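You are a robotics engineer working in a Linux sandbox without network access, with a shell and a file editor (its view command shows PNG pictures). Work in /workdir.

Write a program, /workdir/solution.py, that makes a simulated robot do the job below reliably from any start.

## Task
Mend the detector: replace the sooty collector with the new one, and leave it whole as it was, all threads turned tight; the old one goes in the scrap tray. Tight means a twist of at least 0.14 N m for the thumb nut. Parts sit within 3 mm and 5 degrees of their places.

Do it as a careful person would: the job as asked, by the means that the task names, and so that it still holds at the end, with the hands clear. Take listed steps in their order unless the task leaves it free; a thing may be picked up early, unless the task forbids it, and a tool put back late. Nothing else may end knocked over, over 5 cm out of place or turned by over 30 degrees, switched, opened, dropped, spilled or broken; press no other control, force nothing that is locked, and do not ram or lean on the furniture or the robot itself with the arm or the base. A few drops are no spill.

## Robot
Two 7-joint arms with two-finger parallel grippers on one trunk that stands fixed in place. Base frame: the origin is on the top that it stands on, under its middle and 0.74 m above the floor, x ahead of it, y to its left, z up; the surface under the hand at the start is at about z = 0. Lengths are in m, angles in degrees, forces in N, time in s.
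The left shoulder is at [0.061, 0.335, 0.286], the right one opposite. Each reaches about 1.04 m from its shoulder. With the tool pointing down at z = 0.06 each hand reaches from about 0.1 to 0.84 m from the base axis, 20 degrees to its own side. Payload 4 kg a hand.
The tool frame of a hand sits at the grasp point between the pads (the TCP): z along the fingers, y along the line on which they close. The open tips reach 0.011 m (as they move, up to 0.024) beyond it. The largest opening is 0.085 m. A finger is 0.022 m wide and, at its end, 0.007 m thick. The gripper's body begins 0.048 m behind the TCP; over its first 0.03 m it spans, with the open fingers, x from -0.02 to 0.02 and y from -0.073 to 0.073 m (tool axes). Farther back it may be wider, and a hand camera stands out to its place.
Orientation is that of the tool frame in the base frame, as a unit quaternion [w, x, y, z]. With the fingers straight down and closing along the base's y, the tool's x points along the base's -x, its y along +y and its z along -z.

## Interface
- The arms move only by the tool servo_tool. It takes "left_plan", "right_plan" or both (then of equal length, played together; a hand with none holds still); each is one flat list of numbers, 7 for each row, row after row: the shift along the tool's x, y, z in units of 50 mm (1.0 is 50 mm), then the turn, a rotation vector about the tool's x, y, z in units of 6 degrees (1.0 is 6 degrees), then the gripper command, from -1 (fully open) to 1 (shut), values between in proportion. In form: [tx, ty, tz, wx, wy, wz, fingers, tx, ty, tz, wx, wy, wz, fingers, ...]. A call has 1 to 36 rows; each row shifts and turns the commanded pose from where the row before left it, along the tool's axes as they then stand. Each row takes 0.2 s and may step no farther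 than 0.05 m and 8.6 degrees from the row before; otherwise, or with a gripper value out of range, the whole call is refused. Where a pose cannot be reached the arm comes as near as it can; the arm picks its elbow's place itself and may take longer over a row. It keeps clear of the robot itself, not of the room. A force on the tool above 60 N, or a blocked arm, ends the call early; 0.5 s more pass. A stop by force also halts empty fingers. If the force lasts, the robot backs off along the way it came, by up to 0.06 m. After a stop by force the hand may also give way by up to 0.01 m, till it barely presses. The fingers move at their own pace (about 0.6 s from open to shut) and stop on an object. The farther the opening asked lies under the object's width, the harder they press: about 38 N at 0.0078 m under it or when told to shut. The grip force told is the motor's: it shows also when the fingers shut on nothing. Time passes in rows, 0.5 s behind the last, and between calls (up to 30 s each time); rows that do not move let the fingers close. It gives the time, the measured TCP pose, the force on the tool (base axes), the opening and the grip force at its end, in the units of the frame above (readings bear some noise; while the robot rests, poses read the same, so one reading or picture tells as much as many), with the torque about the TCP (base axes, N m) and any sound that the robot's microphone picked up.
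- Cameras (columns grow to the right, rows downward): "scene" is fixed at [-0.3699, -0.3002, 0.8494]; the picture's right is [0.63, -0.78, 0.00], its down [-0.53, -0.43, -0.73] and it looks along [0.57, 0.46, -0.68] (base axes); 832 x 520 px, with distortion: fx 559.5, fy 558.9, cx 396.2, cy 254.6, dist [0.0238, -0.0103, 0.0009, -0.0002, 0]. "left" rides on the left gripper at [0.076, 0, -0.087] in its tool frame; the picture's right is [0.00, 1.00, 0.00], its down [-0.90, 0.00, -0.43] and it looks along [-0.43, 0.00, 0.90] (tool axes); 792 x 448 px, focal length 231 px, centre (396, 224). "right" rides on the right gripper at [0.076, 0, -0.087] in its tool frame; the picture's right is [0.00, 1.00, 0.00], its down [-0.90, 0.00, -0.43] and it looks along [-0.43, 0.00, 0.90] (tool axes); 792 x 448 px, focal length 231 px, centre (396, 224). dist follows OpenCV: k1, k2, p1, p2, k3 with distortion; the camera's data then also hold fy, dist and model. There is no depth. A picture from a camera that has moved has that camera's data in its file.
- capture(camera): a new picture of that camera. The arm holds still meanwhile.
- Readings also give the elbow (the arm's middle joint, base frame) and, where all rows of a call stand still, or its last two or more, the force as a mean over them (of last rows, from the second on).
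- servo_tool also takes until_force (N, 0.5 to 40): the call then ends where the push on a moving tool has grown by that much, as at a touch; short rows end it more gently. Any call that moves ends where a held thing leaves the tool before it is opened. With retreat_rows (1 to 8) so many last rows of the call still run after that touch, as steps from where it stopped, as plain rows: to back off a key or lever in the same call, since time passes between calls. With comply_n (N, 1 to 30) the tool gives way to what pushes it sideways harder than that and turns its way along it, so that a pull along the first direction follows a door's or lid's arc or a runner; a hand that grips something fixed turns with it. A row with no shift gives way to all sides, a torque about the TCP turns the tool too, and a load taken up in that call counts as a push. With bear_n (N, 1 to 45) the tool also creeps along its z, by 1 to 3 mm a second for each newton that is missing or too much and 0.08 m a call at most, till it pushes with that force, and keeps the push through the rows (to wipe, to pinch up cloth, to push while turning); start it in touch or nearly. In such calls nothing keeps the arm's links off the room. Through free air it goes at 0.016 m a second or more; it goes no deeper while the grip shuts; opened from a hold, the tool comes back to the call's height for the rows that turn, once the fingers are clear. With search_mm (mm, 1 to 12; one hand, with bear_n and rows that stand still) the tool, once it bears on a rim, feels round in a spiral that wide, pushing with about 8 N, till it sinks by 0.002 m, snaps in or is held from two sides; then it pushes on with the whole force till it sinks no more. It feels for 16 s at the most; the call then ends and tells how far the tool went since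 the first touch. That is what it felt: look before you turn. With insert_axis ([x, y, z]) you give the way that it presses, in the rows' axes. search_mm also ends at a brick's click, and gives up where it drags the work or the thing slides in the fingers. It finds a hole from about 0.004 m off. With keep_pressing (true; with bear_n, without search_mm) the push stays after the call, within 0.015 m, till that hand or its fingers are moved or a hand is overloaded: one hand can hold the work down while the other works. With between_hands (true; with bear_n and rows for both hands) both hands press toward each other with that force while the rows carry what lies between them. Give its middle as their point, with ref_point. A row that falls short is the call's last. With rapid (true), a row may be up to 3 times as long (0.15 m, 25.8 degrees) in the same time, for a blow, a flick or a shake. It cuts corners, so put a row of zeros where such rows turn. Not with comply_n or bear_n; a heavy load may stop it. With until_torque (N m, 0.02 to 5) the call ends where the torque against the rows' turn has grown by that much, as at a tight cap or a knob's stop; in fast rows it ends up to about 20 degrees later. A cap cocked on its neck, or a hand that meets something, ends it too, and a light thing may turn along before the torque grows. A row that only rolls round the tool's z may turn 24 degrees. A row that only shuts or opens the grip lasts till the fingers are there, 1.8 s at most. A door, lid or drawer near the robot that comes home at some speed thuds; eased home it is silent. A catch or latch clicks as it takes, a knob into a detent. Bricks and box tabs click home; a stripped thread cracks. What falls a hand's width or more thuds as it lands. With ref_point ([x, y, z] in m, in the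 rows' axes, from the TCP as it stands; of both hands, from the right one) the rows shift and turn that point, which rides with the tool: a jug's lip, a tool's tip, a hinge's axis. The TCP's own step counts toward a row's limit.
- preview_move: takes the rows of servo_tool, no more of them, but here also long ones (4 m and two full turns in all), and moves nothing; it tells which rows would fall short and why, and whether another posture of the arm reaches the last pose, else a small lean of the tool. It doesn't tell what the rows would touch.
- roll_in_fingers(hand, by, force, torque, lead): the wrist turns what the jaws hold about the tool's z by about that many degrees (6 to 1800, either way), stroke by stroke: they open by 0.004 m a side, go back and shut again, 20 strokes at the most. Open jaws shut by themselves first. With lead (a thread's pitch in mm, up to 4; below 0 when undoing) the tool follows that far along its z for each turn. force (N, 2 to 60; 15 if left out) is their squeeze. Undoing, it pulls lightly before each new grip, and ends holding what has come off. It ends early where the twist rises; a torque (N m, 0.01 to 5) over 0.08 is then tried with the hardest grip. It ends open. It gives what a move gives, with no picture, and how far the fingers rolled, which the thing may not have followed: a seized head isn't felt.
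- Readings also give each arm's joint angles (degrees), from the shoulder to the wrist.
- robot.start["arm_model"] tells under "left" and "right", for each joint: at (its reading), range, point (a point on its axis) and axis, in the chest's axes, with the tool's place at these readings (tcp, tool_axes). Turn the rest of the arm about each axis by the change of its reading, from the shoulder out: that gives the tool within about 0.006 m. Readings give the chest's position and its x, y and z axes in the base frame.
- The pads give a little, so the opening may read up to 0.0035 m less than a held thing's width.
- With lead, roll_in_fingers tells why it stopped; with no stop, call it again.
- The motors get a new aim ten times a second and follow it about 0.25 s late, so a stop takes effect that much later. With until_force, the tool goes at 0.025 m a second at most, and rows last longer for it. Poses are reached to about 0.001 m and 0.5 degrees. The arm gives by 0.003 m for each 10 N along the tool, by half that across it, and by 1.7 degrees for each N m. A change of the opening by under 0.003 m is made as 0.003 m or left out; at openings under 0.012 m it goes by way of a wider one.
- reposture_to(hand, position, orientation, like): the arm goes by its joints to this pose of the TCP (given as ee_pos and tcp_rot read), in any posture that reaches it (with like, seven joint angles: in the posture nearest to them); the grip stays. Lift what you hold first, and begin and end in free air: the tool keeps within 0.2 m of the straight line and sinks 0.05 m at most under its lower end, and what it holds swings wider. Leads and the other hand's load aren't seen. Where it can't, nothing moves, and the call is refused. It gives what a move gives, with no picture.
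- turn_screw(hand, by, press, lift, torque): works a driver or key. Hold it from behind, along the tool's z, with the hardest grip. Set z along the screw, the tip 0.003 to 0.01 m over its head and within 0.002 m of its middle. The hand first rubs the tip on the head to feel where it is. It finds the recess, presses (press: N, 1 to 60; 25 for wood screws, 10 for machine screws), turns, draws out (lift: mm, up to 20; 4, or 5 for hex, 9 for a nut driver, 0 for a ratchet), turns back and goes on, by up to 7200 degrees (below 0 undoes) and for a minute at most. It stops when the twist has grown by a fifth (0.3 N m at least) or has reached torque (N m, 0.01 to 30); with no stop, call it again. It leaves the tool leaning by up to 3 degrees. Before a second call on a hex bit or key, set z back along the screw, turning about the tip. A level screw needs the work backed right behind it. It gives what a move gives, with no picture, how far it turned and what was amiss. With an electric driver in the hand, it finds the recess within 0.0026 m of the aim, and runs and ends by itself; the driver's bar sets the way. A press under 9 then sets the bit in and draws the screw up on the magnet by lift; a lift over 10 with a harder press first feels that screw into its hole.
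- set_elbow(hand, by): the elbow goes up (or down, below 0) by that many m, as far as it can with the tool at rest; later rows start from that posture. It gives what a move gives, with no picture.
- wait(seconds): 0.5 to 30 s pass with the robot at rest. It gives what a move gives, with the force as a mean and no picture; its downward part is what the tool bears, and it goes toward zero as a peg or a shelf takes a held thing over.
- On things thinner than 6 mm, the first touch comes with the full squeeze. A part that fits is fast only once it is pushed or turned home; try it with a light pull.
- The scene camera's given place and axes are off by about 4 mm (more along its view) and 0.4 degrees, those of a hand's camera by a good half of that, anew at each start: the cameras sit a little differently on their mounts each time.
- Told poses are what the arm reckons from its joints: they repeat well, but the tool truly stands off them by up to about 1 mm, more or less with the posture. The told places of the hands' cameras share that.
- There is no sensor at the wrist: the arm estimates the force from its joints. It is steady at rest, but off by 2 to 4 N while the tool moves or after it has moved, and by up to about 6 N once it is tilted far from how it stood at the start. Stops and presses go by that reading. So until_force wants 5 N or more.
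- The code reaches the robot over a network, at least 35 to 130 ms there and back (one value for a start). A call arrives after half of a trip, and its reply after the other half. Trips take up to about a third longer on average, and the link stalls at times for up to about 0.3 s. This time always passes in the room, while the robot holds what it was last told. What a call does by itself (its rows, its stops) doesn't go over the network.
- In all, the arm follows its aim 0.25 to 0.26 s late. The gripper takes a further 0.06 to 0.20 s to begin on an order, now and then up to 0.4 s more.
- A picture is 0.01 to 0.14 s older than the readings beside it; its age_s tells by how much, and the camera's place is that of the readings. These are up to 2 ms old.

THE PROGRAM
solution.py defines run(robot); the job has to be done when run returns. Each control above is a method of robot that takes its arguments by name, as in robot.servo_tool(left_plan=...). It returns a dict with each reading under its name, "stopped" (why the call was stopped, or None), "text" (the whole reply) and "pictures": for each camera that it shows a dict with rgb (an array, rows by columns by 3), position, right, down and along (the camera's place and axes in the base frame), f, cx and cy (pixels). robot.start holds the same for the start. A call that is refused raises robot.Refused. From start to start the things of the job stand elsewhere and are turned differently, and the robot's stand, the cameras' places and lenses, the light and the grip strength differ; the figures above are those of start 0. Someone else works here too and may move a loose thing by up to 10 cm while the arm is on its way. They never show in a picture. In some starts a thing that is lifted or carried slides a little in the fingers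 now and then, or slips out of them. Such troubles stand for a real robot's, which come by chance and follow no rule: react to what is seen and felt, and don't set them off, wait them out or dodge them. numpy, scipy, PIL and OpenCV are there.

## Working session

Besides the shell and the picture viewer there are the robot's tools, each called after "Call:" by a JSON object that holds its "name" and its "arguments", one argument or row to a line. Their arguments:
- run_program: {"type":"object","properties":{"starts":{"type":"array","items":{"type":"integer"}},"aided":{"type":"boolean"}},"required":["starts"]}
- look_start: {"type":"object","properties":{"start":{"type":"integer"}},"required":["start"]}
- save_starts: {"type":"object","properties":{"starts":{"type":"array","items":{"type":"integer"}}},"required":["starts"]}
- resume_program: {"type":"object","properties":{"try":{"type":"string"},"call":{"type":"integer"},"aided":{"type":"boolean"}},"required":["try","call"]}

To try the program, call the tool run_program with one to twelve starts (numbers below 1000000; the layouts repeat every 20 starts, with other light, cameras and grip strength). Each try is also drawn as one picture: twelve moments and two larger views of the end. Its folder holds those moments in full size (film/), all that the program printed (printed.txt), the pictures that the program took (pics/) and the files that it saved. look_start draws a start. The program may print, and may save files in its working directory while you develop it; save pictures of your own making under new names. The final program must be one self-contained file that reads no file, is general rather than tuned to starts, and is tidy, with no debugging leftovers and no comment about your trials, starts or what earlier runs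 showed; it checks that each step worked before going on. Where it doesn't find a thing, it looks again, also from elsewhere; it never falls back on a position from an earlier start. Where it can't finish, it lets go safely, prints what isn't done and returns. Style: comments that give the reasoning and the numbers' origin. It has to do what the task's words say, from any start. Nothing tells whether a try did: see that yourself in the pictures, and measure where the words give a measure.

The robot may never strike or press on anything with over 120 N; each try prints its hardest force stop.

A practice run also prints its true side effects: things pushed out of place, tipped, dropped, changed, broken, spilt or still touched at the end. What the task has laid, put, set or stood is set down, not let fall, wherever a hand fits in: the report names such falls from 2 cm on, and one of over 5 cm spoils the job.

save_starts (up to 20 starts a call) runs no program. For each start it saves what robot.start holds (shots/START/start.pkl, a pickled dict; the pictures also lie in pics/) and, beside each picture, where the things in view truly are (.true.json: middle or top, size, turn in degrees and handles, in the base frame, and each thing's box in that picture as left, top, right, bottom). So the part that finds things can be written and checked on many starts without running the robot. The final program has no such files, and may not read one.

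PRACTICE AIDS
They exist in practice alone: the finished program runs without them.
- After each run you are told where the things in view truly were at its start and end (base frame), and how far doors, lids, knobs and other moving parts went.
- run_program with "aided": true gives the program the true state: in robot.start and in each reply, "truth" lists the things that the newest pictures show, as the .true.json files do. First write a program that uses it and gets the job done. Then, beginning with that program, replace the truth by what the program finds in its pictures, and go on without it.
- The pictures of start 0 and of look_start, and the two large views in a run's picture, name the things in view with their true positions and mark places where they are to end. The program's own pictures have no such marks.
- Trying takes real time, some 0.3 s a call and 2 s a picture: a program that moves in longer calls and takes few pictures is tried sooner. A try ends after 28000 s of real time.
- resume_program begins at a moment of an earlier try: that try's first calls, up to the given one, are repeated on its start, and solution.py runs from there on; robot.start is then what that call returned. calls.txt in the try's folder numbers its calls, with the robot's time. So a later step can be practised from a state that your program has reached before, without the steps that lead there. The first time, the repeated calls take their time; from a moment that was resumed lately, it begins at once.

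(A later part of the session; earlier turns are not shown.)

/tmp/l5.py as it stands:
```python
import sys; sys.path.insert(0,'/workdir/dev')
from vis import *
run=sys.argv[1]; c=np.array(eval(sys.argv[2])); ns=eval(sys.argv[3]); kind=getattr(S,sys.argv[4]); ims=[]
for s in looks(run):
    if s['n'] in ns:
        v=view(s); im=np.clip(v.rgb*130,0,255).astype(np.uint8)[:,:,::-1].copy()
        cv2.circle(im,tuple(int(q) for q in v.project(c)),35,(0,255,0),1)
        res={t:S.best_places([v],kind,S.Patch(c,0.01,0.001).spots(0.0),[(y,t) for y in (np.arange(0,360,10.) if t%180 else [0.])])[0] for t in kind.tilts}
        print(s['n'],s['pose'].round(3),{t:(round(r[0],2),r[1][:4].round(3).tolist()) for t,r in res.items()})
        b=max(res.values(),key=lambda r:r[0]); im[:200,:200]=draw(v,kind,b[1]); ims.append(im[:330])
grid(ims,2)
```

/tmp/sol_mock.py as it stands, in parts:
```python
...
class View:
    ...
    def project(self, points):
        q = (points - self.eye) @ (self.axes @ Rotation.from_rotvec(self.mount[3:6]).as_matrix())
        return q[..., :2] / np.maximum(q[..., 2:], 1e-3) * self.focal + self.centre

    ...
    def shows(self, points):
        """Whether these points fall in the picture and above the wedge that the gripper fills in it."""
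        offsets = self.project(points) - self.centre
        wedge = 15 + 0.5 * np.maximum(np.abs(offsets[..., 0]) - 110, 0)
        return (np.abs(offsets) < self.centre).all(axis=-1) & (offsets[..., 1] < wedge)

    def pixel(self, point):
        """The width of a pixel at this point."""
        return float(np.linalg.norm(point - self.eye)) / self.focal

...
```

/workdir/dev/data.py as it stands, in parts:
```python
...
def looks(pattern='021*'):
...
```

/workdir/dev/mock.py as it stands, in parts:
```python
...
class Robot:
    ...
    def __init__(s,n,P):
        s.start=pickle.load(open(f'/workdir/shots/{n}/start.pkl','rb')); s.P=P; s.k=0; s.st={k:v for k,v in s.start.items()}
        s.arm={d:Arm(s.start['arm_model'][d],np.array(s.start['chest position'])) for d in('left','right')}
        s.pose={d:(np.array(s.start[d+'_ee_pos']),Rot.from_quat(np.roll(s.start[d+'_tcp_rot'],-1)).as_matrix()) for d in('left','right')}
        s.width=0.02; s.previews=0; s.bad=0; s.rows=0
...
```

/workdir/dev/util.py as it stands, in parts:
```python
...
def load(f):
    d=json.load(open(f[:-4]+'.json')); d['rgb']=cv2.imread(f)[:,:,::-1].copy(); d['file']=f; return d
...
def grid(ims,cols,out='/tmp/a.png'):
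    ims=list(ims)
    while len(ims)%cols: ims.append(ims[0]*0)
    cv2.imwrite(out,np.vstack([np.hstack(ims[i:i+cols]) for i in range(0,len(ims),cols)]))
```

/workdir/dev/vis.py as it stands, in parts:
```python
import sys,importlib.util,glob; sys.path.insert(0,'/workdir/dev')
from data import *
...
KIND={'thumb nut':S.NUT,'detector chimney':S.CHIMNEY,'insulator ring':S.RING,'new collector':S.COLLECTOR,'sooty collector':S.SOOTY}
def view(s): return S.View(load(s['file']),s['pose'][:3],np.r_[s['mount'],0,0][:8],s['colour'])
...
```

View /tmp/a.png

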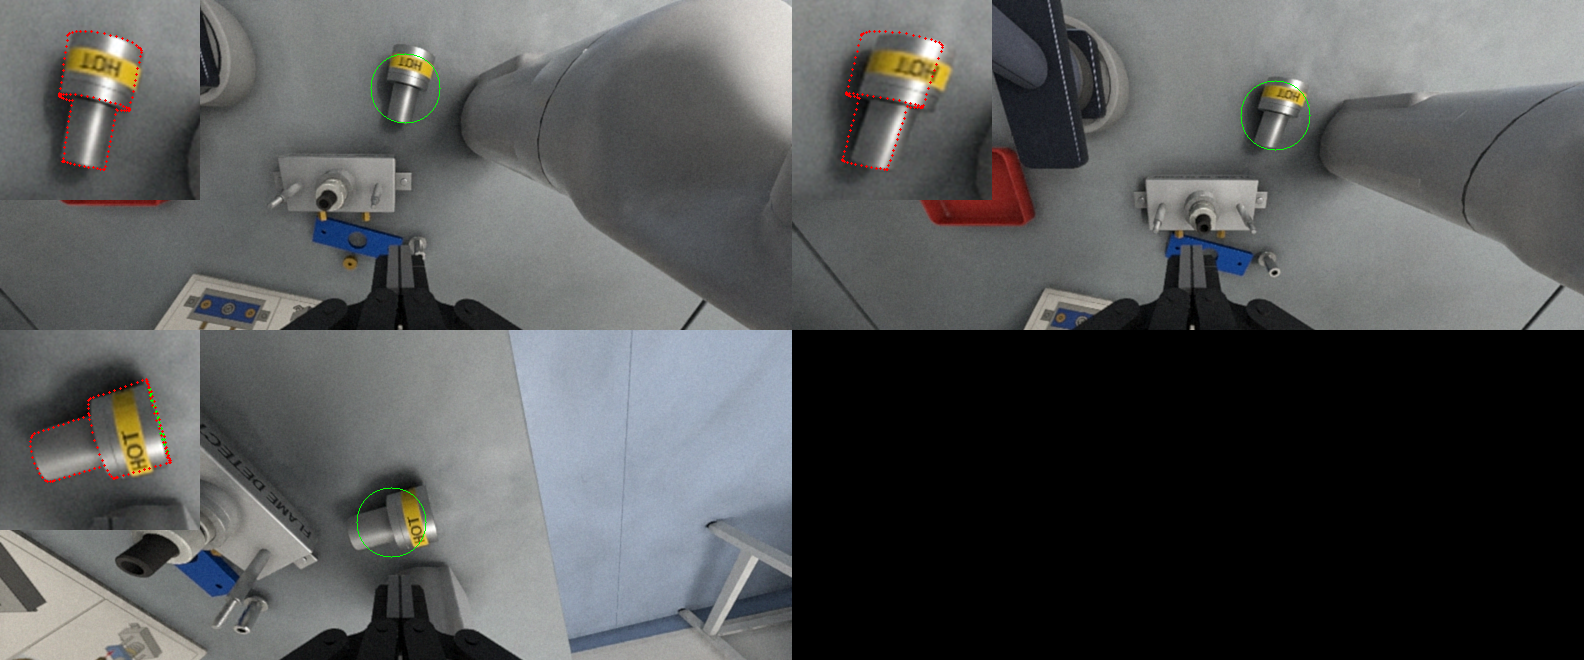

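```bash
cd /workdir; cat > /tmp/l6.py <<'E'
import sys; sys.path.insert(0,'/workdir/dev')
from vis import *
ims=[]
for run,lo,hi,c in eval(sys.argv[1]):
    c=np.array(c); L=[s for s in looks(run) if lo<s['n']<=hi]
    L=[s for s in L if view(s).shows(c)]; L.sort(key=lambda s:np.linalg.norm(s['told']-c))
    for s in (L+L+L)[:4]:
        v=view(s); im=np.clip(v.rgb*130,0,255).astype(np.uint8)[:,:,::-1].copy(); u=v.project(c); k=240/(0.11/v.pixel(c))
        o=cv2.warpAffine(im,np.array([[k,0,120-k*u[0]],[0,k,120-k*u[1]]]),(240,240),flags=cv2.INTER_CUBIC); cv2.putText(o,f"{run[-2:]} {s['n']} {v.pixel(c)*1000:.1f}",(2,14),0,0.5,(0,255,0),1); ims.append(o)
grid(ims,8 if len(ims)>16 else 4)
E
python /tmp/l6.py "[('031_start8',812,955,(0.206,0.184,0.016)),('031_start8',975,1113,(0.184,0.138,0.023)),('031_start15',994,1130,(0.087,0.011,0.013)),('031_start15',270,350,(0.078,-0.109,0.011)),('031_start12',315,505,(0.185,0.185,0.011)),('031_start0',590,691,(0.123,0.175,0.096))]"; sed -n '/^315 /,/^505 /p' runs/031_start12/log.txt | grep -av "= locate\|> take\|= fit\|= leads\|^ *T\|t0 g0" | cut -c1-150 | head -48
```

```text
315 t=524   DROPPED first thumb nut [0.1813 0.0577 0.1402 -239.8 -0.2]
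315 t=524   > search first thumb nut
319 t=527     > confirm first thumb nut [0.1875 0.1901 0.0040 220.0 40.0]
328 t=547       = sight -> False first thumb nut [0.1875 0.1901 0.0040 220.0 40.0] 
328 t=547     < confirm -> (False (V V)) 
332 t=558     > confirm first thumb nut [0.1797 0.1061 0.0040 280.0 40.0]
340 t=572       = sight -> False first thumb nut [0.1797 0.1061 0.0040 280.0 40.0] 
340 t=572     < confirm -> (False (V V)) 
372 t=637     > confirm first thumb nut [0.1798 0.1671 0.0040 300.0 40.0]
380 t=653       = sight -> True first thumb nut [0.1860 0.1782 0.0110 90.0 90.0] 
380 t=653     < confirm -> (True (V V)) 
381 t=656     = approach -> None 
383 t=660     = approach -> O(1.3 [0.1860 0.1852 0.0255 -180.0 0.0] t90 g32 ROUGH) 
386 t=662     = sight -> True first thumb nut [0.1850 0.1782 0.0110 90.0 90.0] 
388 t=667     = feel 0.026 -> True 43.200 
390 t=669     = approach -> None 
392 t=673     = approach -> O(7.9 [0.1911 0.1887 0.0255 -150.0 0.0] t90 g41 ROUGH) 
395 t=675     = sight -> False first thumb nut [0.1850 0.1782 0.0110 90.0 90.0] 
395 t=675     ! reach_for Lost 
395 t=675   ! take Lost 
395 t=675   > search first thumb nut
435 t=749     > confirm first thumb nut [0.1795 0.1061 0.0040 280.0 40.0]
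443 t=763       = sight -> False first thumb nut [0.1795 0.1061 0.0040 280.0 40.0] 
443 t=763     < confirm -> (False (V V)) 
443 t=763     > confirm first thumb nut [0.1796 0.1518 0.0040 80.0 40.0]
451 t=781       = sight -> False first thumb nut [0.1796 0.1518 0.0040 80.0 40.0] 
451 t=781     < confirm -> (False (V V)) 
451 t=781     > confirm first thumb nut [0.1781 0.1867 0.0040 340.0 40.0]
459 t=803       = sight -> True first thumb nut [0.1863 0.1782 0.0110 90.0 90.0] 
459 t=803     < confirm -> (True (V V)) 
460 t=806     = approach -> None 
462 t=810     = approach -> O(1.3 [0.1863 0.1852 0.0255 -180.0 0.0] t90 g32 ROUGH) 
465 t=812     = sight -> False first thumb nut [0.1863 0.1782 0.0110 90.0 90.0] 
465 t=812     ! reach_for Lost 
465 t=812   ! take Lost 
465 t=812   > search first thumb nut
```

View /tmp/a.png

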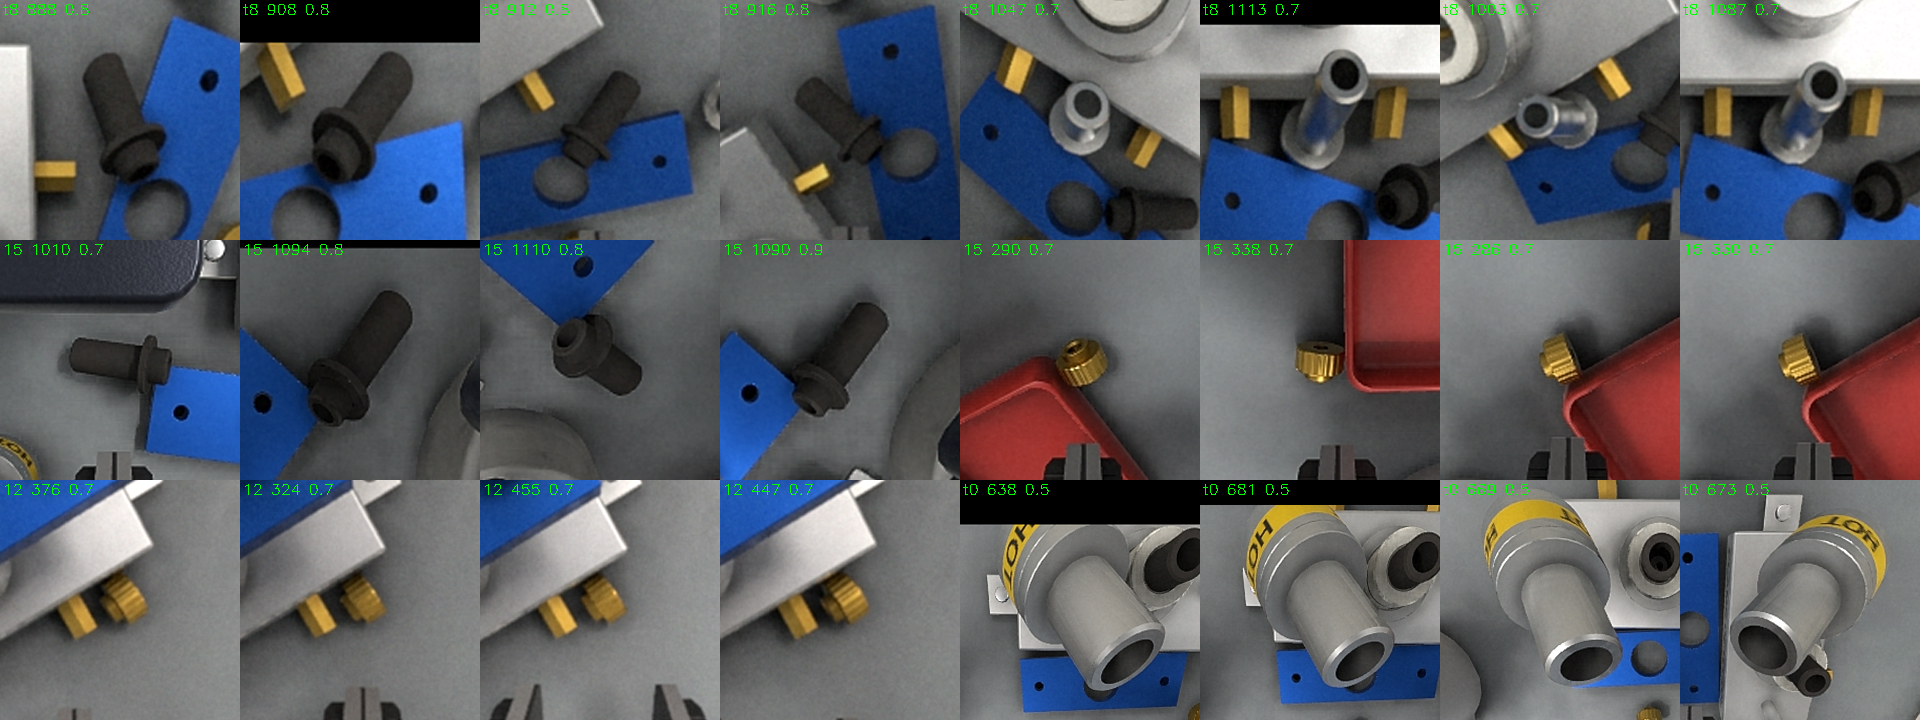

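```bash
cd /workdir; sed -n '/^270 /,/^350 /p' runs/031_start15/log.txt | grep -av "> take\|= fit\|= leads\|^ *T\|t0 g0\|locate -> list\|< confirm" | cut -c1-150 | head -30; python /tmp/l5.py 031_start15 "[0.078,-0.109,0.011]" "(286,290,334,338)" NUT
```

```text
270 t=413   DROPPED first thumb nut [0.1131 0.0842 0.1409 -209.8 -0.1]
270 t=413   > search first thumb nut
274 t=416     = locate -> ((0.360 [0.0743 -0.1133 0.0040 40.0 40.0]) (0.335 [0.0755 0.1655 0.0040 300.0 40.0]) (0.279 [0.0755 0.0957 0.0040 60.0 40.0]
278 t=423     = locate -> ((0.307 [0.0759 -0.1157 0.0040 60.0 40.0]) (0.126 [0.0943 -0.1003 0.0040 200.0 40.0]) (0.097 [0.0595 -0.1262 0.0110 20.0 90.
282 t=429     = locate -> ((0.432 [0.0749 -0.1166 0.0040 60.0 40.0]) (0.268 [0.0749 0.0934 0.0040 60.0 40.0]) (0.232 [0.0749 0.1554 0.0040 60.0 40.0])
282 t=429     > confirm first thumb nut [0.0749 -0.1166 0.0040 60.0 40.0]
290 t=442       = locate -> ((0.286 [0.0757 -0.1160 0.0040 70.0 40.0])) 
290 t=442       = sight -> False first thumb nut [0.0749 -0.1166 0.0040 60.0 40.0] 
290 t=442     = locate -> ((0.226 [0.0765 -0.1165 0.0040 80.0 40.0]) (0.085 [0.0867 0.1055 0.0110 20.0 90.0]) (0.062 [0.0741 -0.0916 0.0040 260.0 40.0
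290 t=442     = locate -> ((0.357 [0.0774 -0.1147 0.0040 60.0 40.0]) (0.132 [0.0655 -0.1243 0.0040 20.0 40.0]) (0.084 [0.0843 -0.1183 0.0110 320.0 90.
294 t=452     = locate -> ((0.316 [0.0818 -0.1171 0.0000 0.0 0.0]) (0.283 [0.0710 -0.1002 0.0110 260.0 90.0]) (0.118 [0.0940 -0.1016 0.0040 200.0 40.0
298 t=459     = locate -> ((0.250 [0.0799 0.0916 0.0040 80.0 40.0]) (0.197 [0.0807 0.1581 0.0000 0.0 0.0]) (0.169 [0.0799 0.1805 0.0040 280.0 40.0]) (
302 t=466     = locate -> ((0.275 [0.0766 -0.1109 0.0140 0.0 180.0]) (0.096 [0.0772 -0.1204 0.0110 320.0 90.0]) (0.060 [0.0676 -0.1149 0.0150 180.0 90
306 t=475     = locate -> ((0.437 [0.0742 -0.1187 0.0040 60.0 40.0]) (0.173 [0.0939 -0.1117 0.0040 140.0 40.0]) (0.147 [0.0619 -0.1268 0.0040 0.0 40.0
310 t=482     = locate -> ((0.000 [0.0813 -0.4866 0.0000 0.0 0.0]) (0.000 [0.0973 -0.4866 0.0000 0.0 0.0]) (0.000 [0.1133 -0.4866 0.0000 0.0 0.0]) (0.
314 t=490     = locate -> ((0.000 [0.2682 0.2622 0.0000 0.0 0.0]) (0.000 [0.2742 0.2762 0.0000 0.0 0.0]) (0.000 [0.2722 0.2922 0.0000 0.0 0.0]) (0.000
318 t=499     = locate -> ((0.311 [0.0791 -0.1033 0.0110 260.0 90.0]) (0.147 [0.0645 -0.0913 0.0040 320.0 40.0]) (0.112 [0.0921 -0.1238 0.0040 160.0 4
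318 t=499     > confirm first thumb nut [0.0755 0.1655 0.0040 300.0 40.0]
326 t=515       = locate -> ((0.173 [0.0787 0.1566 0.0110 90.0 90.0])) 
326 t=515       = sight -> False first thumb nut [0.0755 0.1655 0.0040 300.0 40.0] 
326 t=515     = locate -> ((0.259 [0.0829 0.1038 0.0040 100.0 40.0]) (0.217 [0.0731 0.1723 0.0110 0.0 90.0]) (0.155 [0.0771 0.1063 0.0410 180.0 90.0])
326 t=515     = locate -> ((0.377 [0.0783 -0.1030 0.0110 280.0 90.0]) (0.213 [0.0860 -0.0919 0.0040 180.0 40.0]) (0.199 [0.0820 0.1741 0.0040 180.0 40
326 t=515     > confirm first thumb nut [0.0742 -0.1187 0.0040 60.0 40.0]
334 t=533       = locate -> ((0.255 [0.0749 -0.1055 0.0040 290.0 40.0])) 
334 t=533       = sight -> False first thumb nut [0.0742 -0.1187 0.0040 60.0 40.0] 
334 t=533     = locate -> ((0.260 [0.0769 -0.1094 0.0040 300.0 40.0]) (0.128 [0.0754 -0.0954 0.0040 240.0 40.0]) (0.114 [0.0977 0.1151 0.0110 200.0 90
334 t=533     = locate -> ((0.251 [0.0767 -0.1045 0.0040 280.0 40.0]) (0.084 [0.0845 -0.1029 0.0110 0.0 90.0]) (0.052 [0.0701 -0.1053 0.0110 160.0 90.
334 t=533     > confirm first thumb nut [0.0710 -0.1002 0.0110 260.0 90.0]
342 t=550       = locate -> ((0.264 [0.0800 -0.1012 0.0110 260.0 90.0])) 
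342 t=550       = sight -> False first thumb nut [0.0710 -0.1002 0.0110 260.0 90.0] 
286 [ 5.60000e-02 -1.01000e-01  8.10000e-02 -2.09907e+02  8.10000e-02] {0.0: (0.2, [0.078, -0.117, 0.0, 0.0]), 40.0: (0.25, [0.075, -0.116, 0.004, 70.0]), 90.0: (0.25, [0.079, -0.101, 0.011, 260.0]), 180.0: (0.22, [0.078, -0.11, 0.014, 0.0])}
290 [ 7.60000e-02 -1.15000e-01  8.50000e-02 -1.20104e+02 -1.50800e+01] {0.0: (0.29, [0.079, -0.11, 0.0, 0.0]), 40.0: (0.4, [0.085, -0.115, 0.004, 110.0]), 90.0: (0.37, [0.079, -0.102, 0.011, 260.0]), 180.0: (0.24, [0.077, -0.114, 0.014, 0.0])}
334 [ 8.90000e-02 -9.20000e-02  8.20000e-02 -3.00097e+02  1.30000e-01] {0.0: (0.22, [0.078, -0.111, 0.0, 0.0]), 40.0: (0.32, [0.08, -0.106, 0.004, 260.0]), 90.0: (0.26, [0.079, -0.101, 0.011, 260.0]), 180.0: (0.25, [0.078, -0.108, 0.014, 0.0])}
338 [ 7.00000e-02 -8.20000e-02  8.20000e-02 -2.70162e+02  0.00000e+00] {0.0: (0.22, [0.077, -0.111, 0.0, 0.0]), 40.0: (0.35, [0.079, -0.106, 0.004, 260.0]), 90.0: (0.29, [0.079, -0.101, 0.011, 260.0]), 180.0: (0.23, [0.078, -0.109, 0.014, 0.0])}
```

View /tmp/a.png

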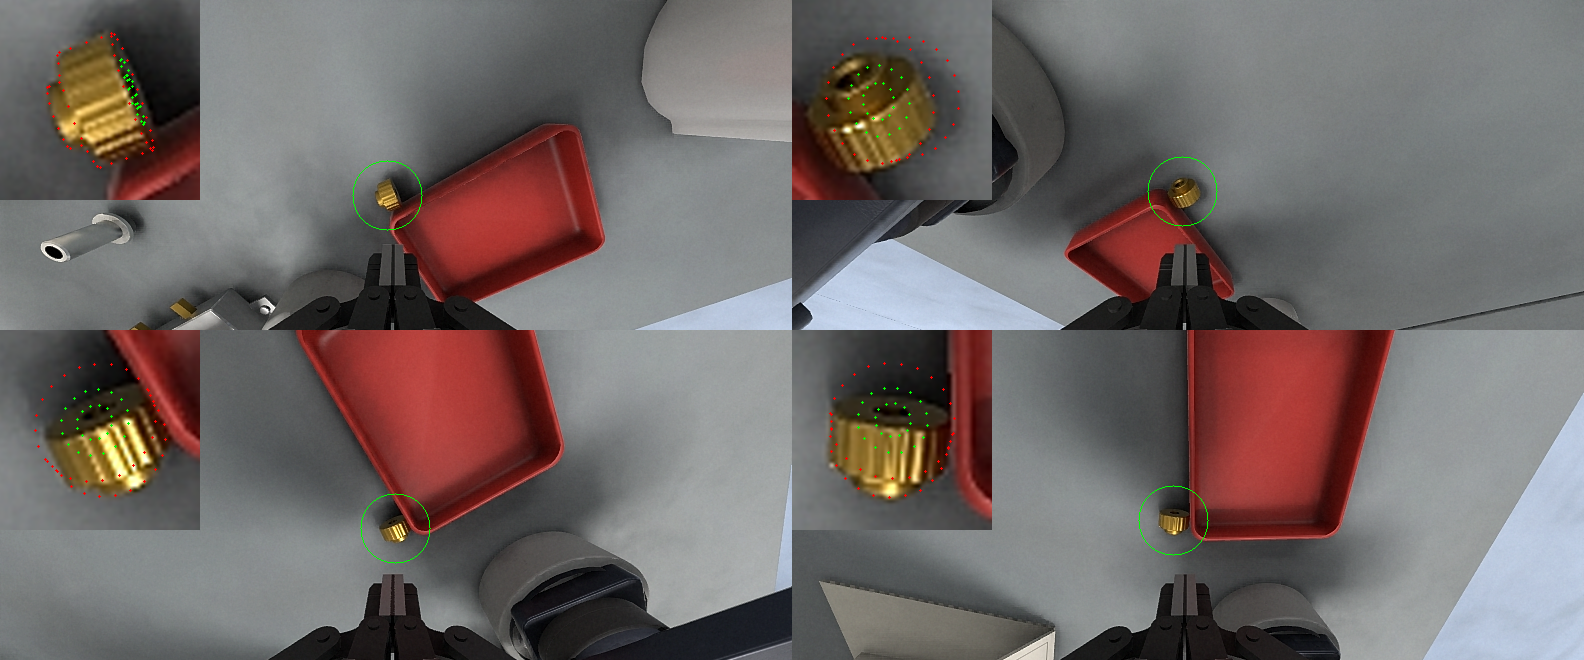

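```bash
cd /workdir; cat dev/leadset.py; cat /tmp/r4.py; ls runs | tr '\n' ' ' | cut -c1-1500; du -sh runs
```

```text
"""cases for testing the search: (view, bench, part, truth)"""
import sys; sys.path.insert(0,'/workdir/dev')
import vis; from vis import *
S=vis.S=module('[a-f]')
KIND={'thumb nut':S.NUT,'detector chimney':S.CHIMNEY,'insulator ring':S.RING,'new collector':S.COLLECTOR,'sooty collector':S.SOOTY,'clamp plate':S.PLATE}
def view(s): return S.View(load(s['file']),s['pose'][:3],np.r_[s['mount'],0,0][:8],s['colour'])
def bench_for(run,L,s):
    st=int(run.split('start')[1])%20; b=S.Bench(np.array(DET[st]),90.0)
    tr=[t for x in L for t in x['truth'] or [] if t['name']=='scrap tray'][0]; b.tray=(np.array((tr.get('centre') or tr.get('top'))[:2]),tr['yaw'])
    b.parts=[S.Part(k,'',np.array([*p,k.seat,90,0.])) for k,p in zip((S.NUT,S.NUT,S.PLATE,S.CHIMNEY),b.studs+[b.centre]*2)]
    b.map_table(view(L[0]))
    b.parts=[]; T=[]
    for t in s['truth'] or []:
        if t['name'] in KIND and 'centre' in t and t['centre'][2]>0:
            k=KIND[t['name']]; c=np.array(t['centre']); tilt=min(k.tilts,key=lambda x:abs(x-t.get('tilt',0)))
            if t['name']=='insulator ring' and abs(c[2]-0.049)<0.002: continue
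            pl=np.r_[c-[0,0,k.height/2],t['yaw'],0] if tilt==0 else k.resting(np.r_[c[:2],0],0,tilt)
            b.parts.append(S.Part(k,t['name'],pl,seated=bool(c[2]>0.06))); T.append(t)
    return b,T
def leadcases(pattern,want):
    runs=sorted({os.path.basename(os.path.dirname(f)) for f in glob.glob(f'/workdir/runs/{pattern}/looks.pkl')})
    for run in runs:
        L=looks(run)
        for s in L:
            if not any(want(s,t) for t in s['truth'] or [] if t['name'] in KIND and 'centre' in t): continue
            v=view(s); b,T=bench_for(run,L,s)
            for p,t in zip(b.parts,T):
                if want(s,t):
                    c=np.array(t['centre']); u=v.project(c)
                    if 25<u[0]<767 and 20<u[1]<250 and not b.hidden(c,v.eye,np.maximum(b.known_heights((p,)),b.unknown)): yield s,v,b,p,t
import sys; sys.path.insert(0,'/workdir/dev')
from leadset import *
import pickle,time
part=int(sys.argv[1])
def want(s,t):
    d=np.linalg.norm(np.array(t['centre'])-s['told'])
    if not(0<t['centre'][2]<0.04) or t['name']=='clamp plate' or not 0.11<d<0.42: return False
    return t.get('tilt',0)>20 or hash((s['n']*7919)%101)%(5 if t['name']=='new collector' else 12)==0
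R=[]
for i,(s,v,b,p,t) in enumerate(leadcases('02[348]*',want)):
    if i%2!=part: continue
    c=np.array(t['centre']); u=v.project(c)
    if not 100<u[0]<690: continue
    spots=b.worth_matching(p,v)
    if not len(spots): continue
    t0=time.time(); L=[(sc-0.03*(pl[4]!=0)-0.06*(p.kind.spot(pl)[2]>S.TRAY_RIM),pl) for sc,pl in S.locate([v],p.kind,spots,4)]; t1=time.time()
    d=[S.apart(p.kind.spot(pl),c) for sc,pl in L]
    tr=max([sc for (sc,pl),x in zip(L,d) if x<0.025],default=0); fa=max([sc for (sc,pl),x in zip(L,d) if x>=0.025],default=0)
    near=None; dist=np.linalg.norm(c-v.eye)
    if dist<0.25:
        sp=S.Patch(c,0.025,0.001).spots(0.004 if t['name'][0]=='s' else 0.0); near={}
        for tilt in p.kind.tilts:
            (sc,pl),=S.best_places([v],p.kind,sp,[(y,tilt) for y in (np.arange(0,360,10.) if tilt%180 else [0.])]); near[tilt]=round(sc,2)
    print(s['run'],s['n'],t['name'][:5],t.get('tilt',0),'d%.2f true %.2f false %.2f'%(dist,tr,fa),'*' if fa>tr else '',near or '','%.1fs'%(t1-t0),flush=True)
002_start19 003_start0 004_start0 004_start1 005_start0 006_start0 007_start0 008_start0 009_start0 010_start0 011_start0 012_start0 013_start0 014_start0 015_start0 016_start1 016_start10 016_start18 016_start19 016_start2 016_start3 016_start4 016_start5 016_start6 016_start7 016_start8 016_start9 017_start0 017_start1 017_start19 017_start5 018_start0 018_start1 018_start19 018_start5 019_start0 019_start1 019_start5 019_start6 020_start0 020_start1 020_start11 020_start12 020_start13 020_start14 020_start5 020_start6 021_start13 021_start15 021_start2 021_start3 021_start4 021_start7 021_start8 021_start9 022_start10 022_start13 022_start15 022_start19 022_start3 022_start8 023_start10 023_start15 023_start19 023_start2 024_start10 024_start15 024_start19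 024_start2 025_start19 026_start2 026_start3 026_start4 026_start7 027_start2 027_start3 027_start4 027_start7 028_start0 028_start1 028_start10 028_start19 029_start0 029_start1 029_start3 029_start4 030_start0 030_start12 030_start15 030_start8 031_start0 031_start12 031_start15 031_start8 
1.9G	runs
```

```bash
cd /workdir; cat > dev/mkset.py <<'E'
import sys; sys.path.insert(0,'/workdir/dev')
from vis import *
E={}
for s in looks('02[3489]*')+looks('03*'):
    v=None
    for t in s['truth'] or []:
        if t['name'] in KIND and 'centre' in t and 0<t['centre'][2]<0.045:
            c=np.array(t['centre']); d=np.linalg.norm(c-s['told'])
            if d>0.42 or (t['name'].endswith('ring') and c[2]>0.04): continue
            P=json.load(open(s['file'][:-4]+'.json')); q=(c-P['position'])@np.array([P['right'],P['down'],P['along']]).T
            u=q[:2]/q[2]*P['f']
            if q[2]<0 or abs(u[0])>350 or not -200<u[1]<5+0.5*max(abs(u[0])-110,0): continue
            E.setdefault((s['run'],t['name'],tuple(np.round(c,3)),t.get('tilt',0)),[]).append(dict(s,d=d))
pickle.dump(E,open('/tmp/episodes.pkl','wb'))
import collections
print(collections.Counter((k[1][:5],int(round(k[3]/10)*10)) for k in E))
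rng=np.random.default_rng(0); ims=[]
for name in KIND:
    K=[k for k in E if k[1]==name]; K=[k for k in K if k[3]>20][:100]+[k for k in K if k[3]<=20][:4]
    for i in rng.permutation(len(K))[:10].tolist()+[0]*max(0,10-len(K)):
        k=K[i]; s=min(E[k],key=lambda s:abs(s['d']-0.2)); c=np.array(k[2]); v=view(s)
        im=np.clip(v.rgb*130,0,255).astype(np.uint8)[:,:,::-1].copy(); u=v.project(c); z=160/((KIND[name].height+0.035)/v.pixel(c))
        o=cv2.warpAffine(im,np.array([[z,0,80-z*u[0]],[0,z,80-z*u[1]]]),(160,160),flags=cv2.INTER_CUBIC); cv2.putText(o,f"{k[3]}",(2,14),0,0.5,(0,255,0),1); ims.append(o)
grid(ims,10)
E
python dev/mkset.py
```

```text
Counter({('thumb', 0): 65, ('new c', 0): 50, ('insul', 0): 33, ('detec', 0): 27, ('new c', 100): 25, ('sooty', 0): 22, ('thumb', 90): 12, ('thumb', 180): 10, ('insul', 180): 7, ('detec', 90): 5, ('sooty', 100): 4, ('thumb', 40): 2, ('new c', 180): 2, ('insul', 30): 1, ('thumb', 50): 1, ('insul', 40): 1, ('insul', 90): 1, ('insul', 130): 1, ('sooty', 110): 1, ('new c', 110): 1, ('sooty', 120): 1, ('new c', 20): 1})
```

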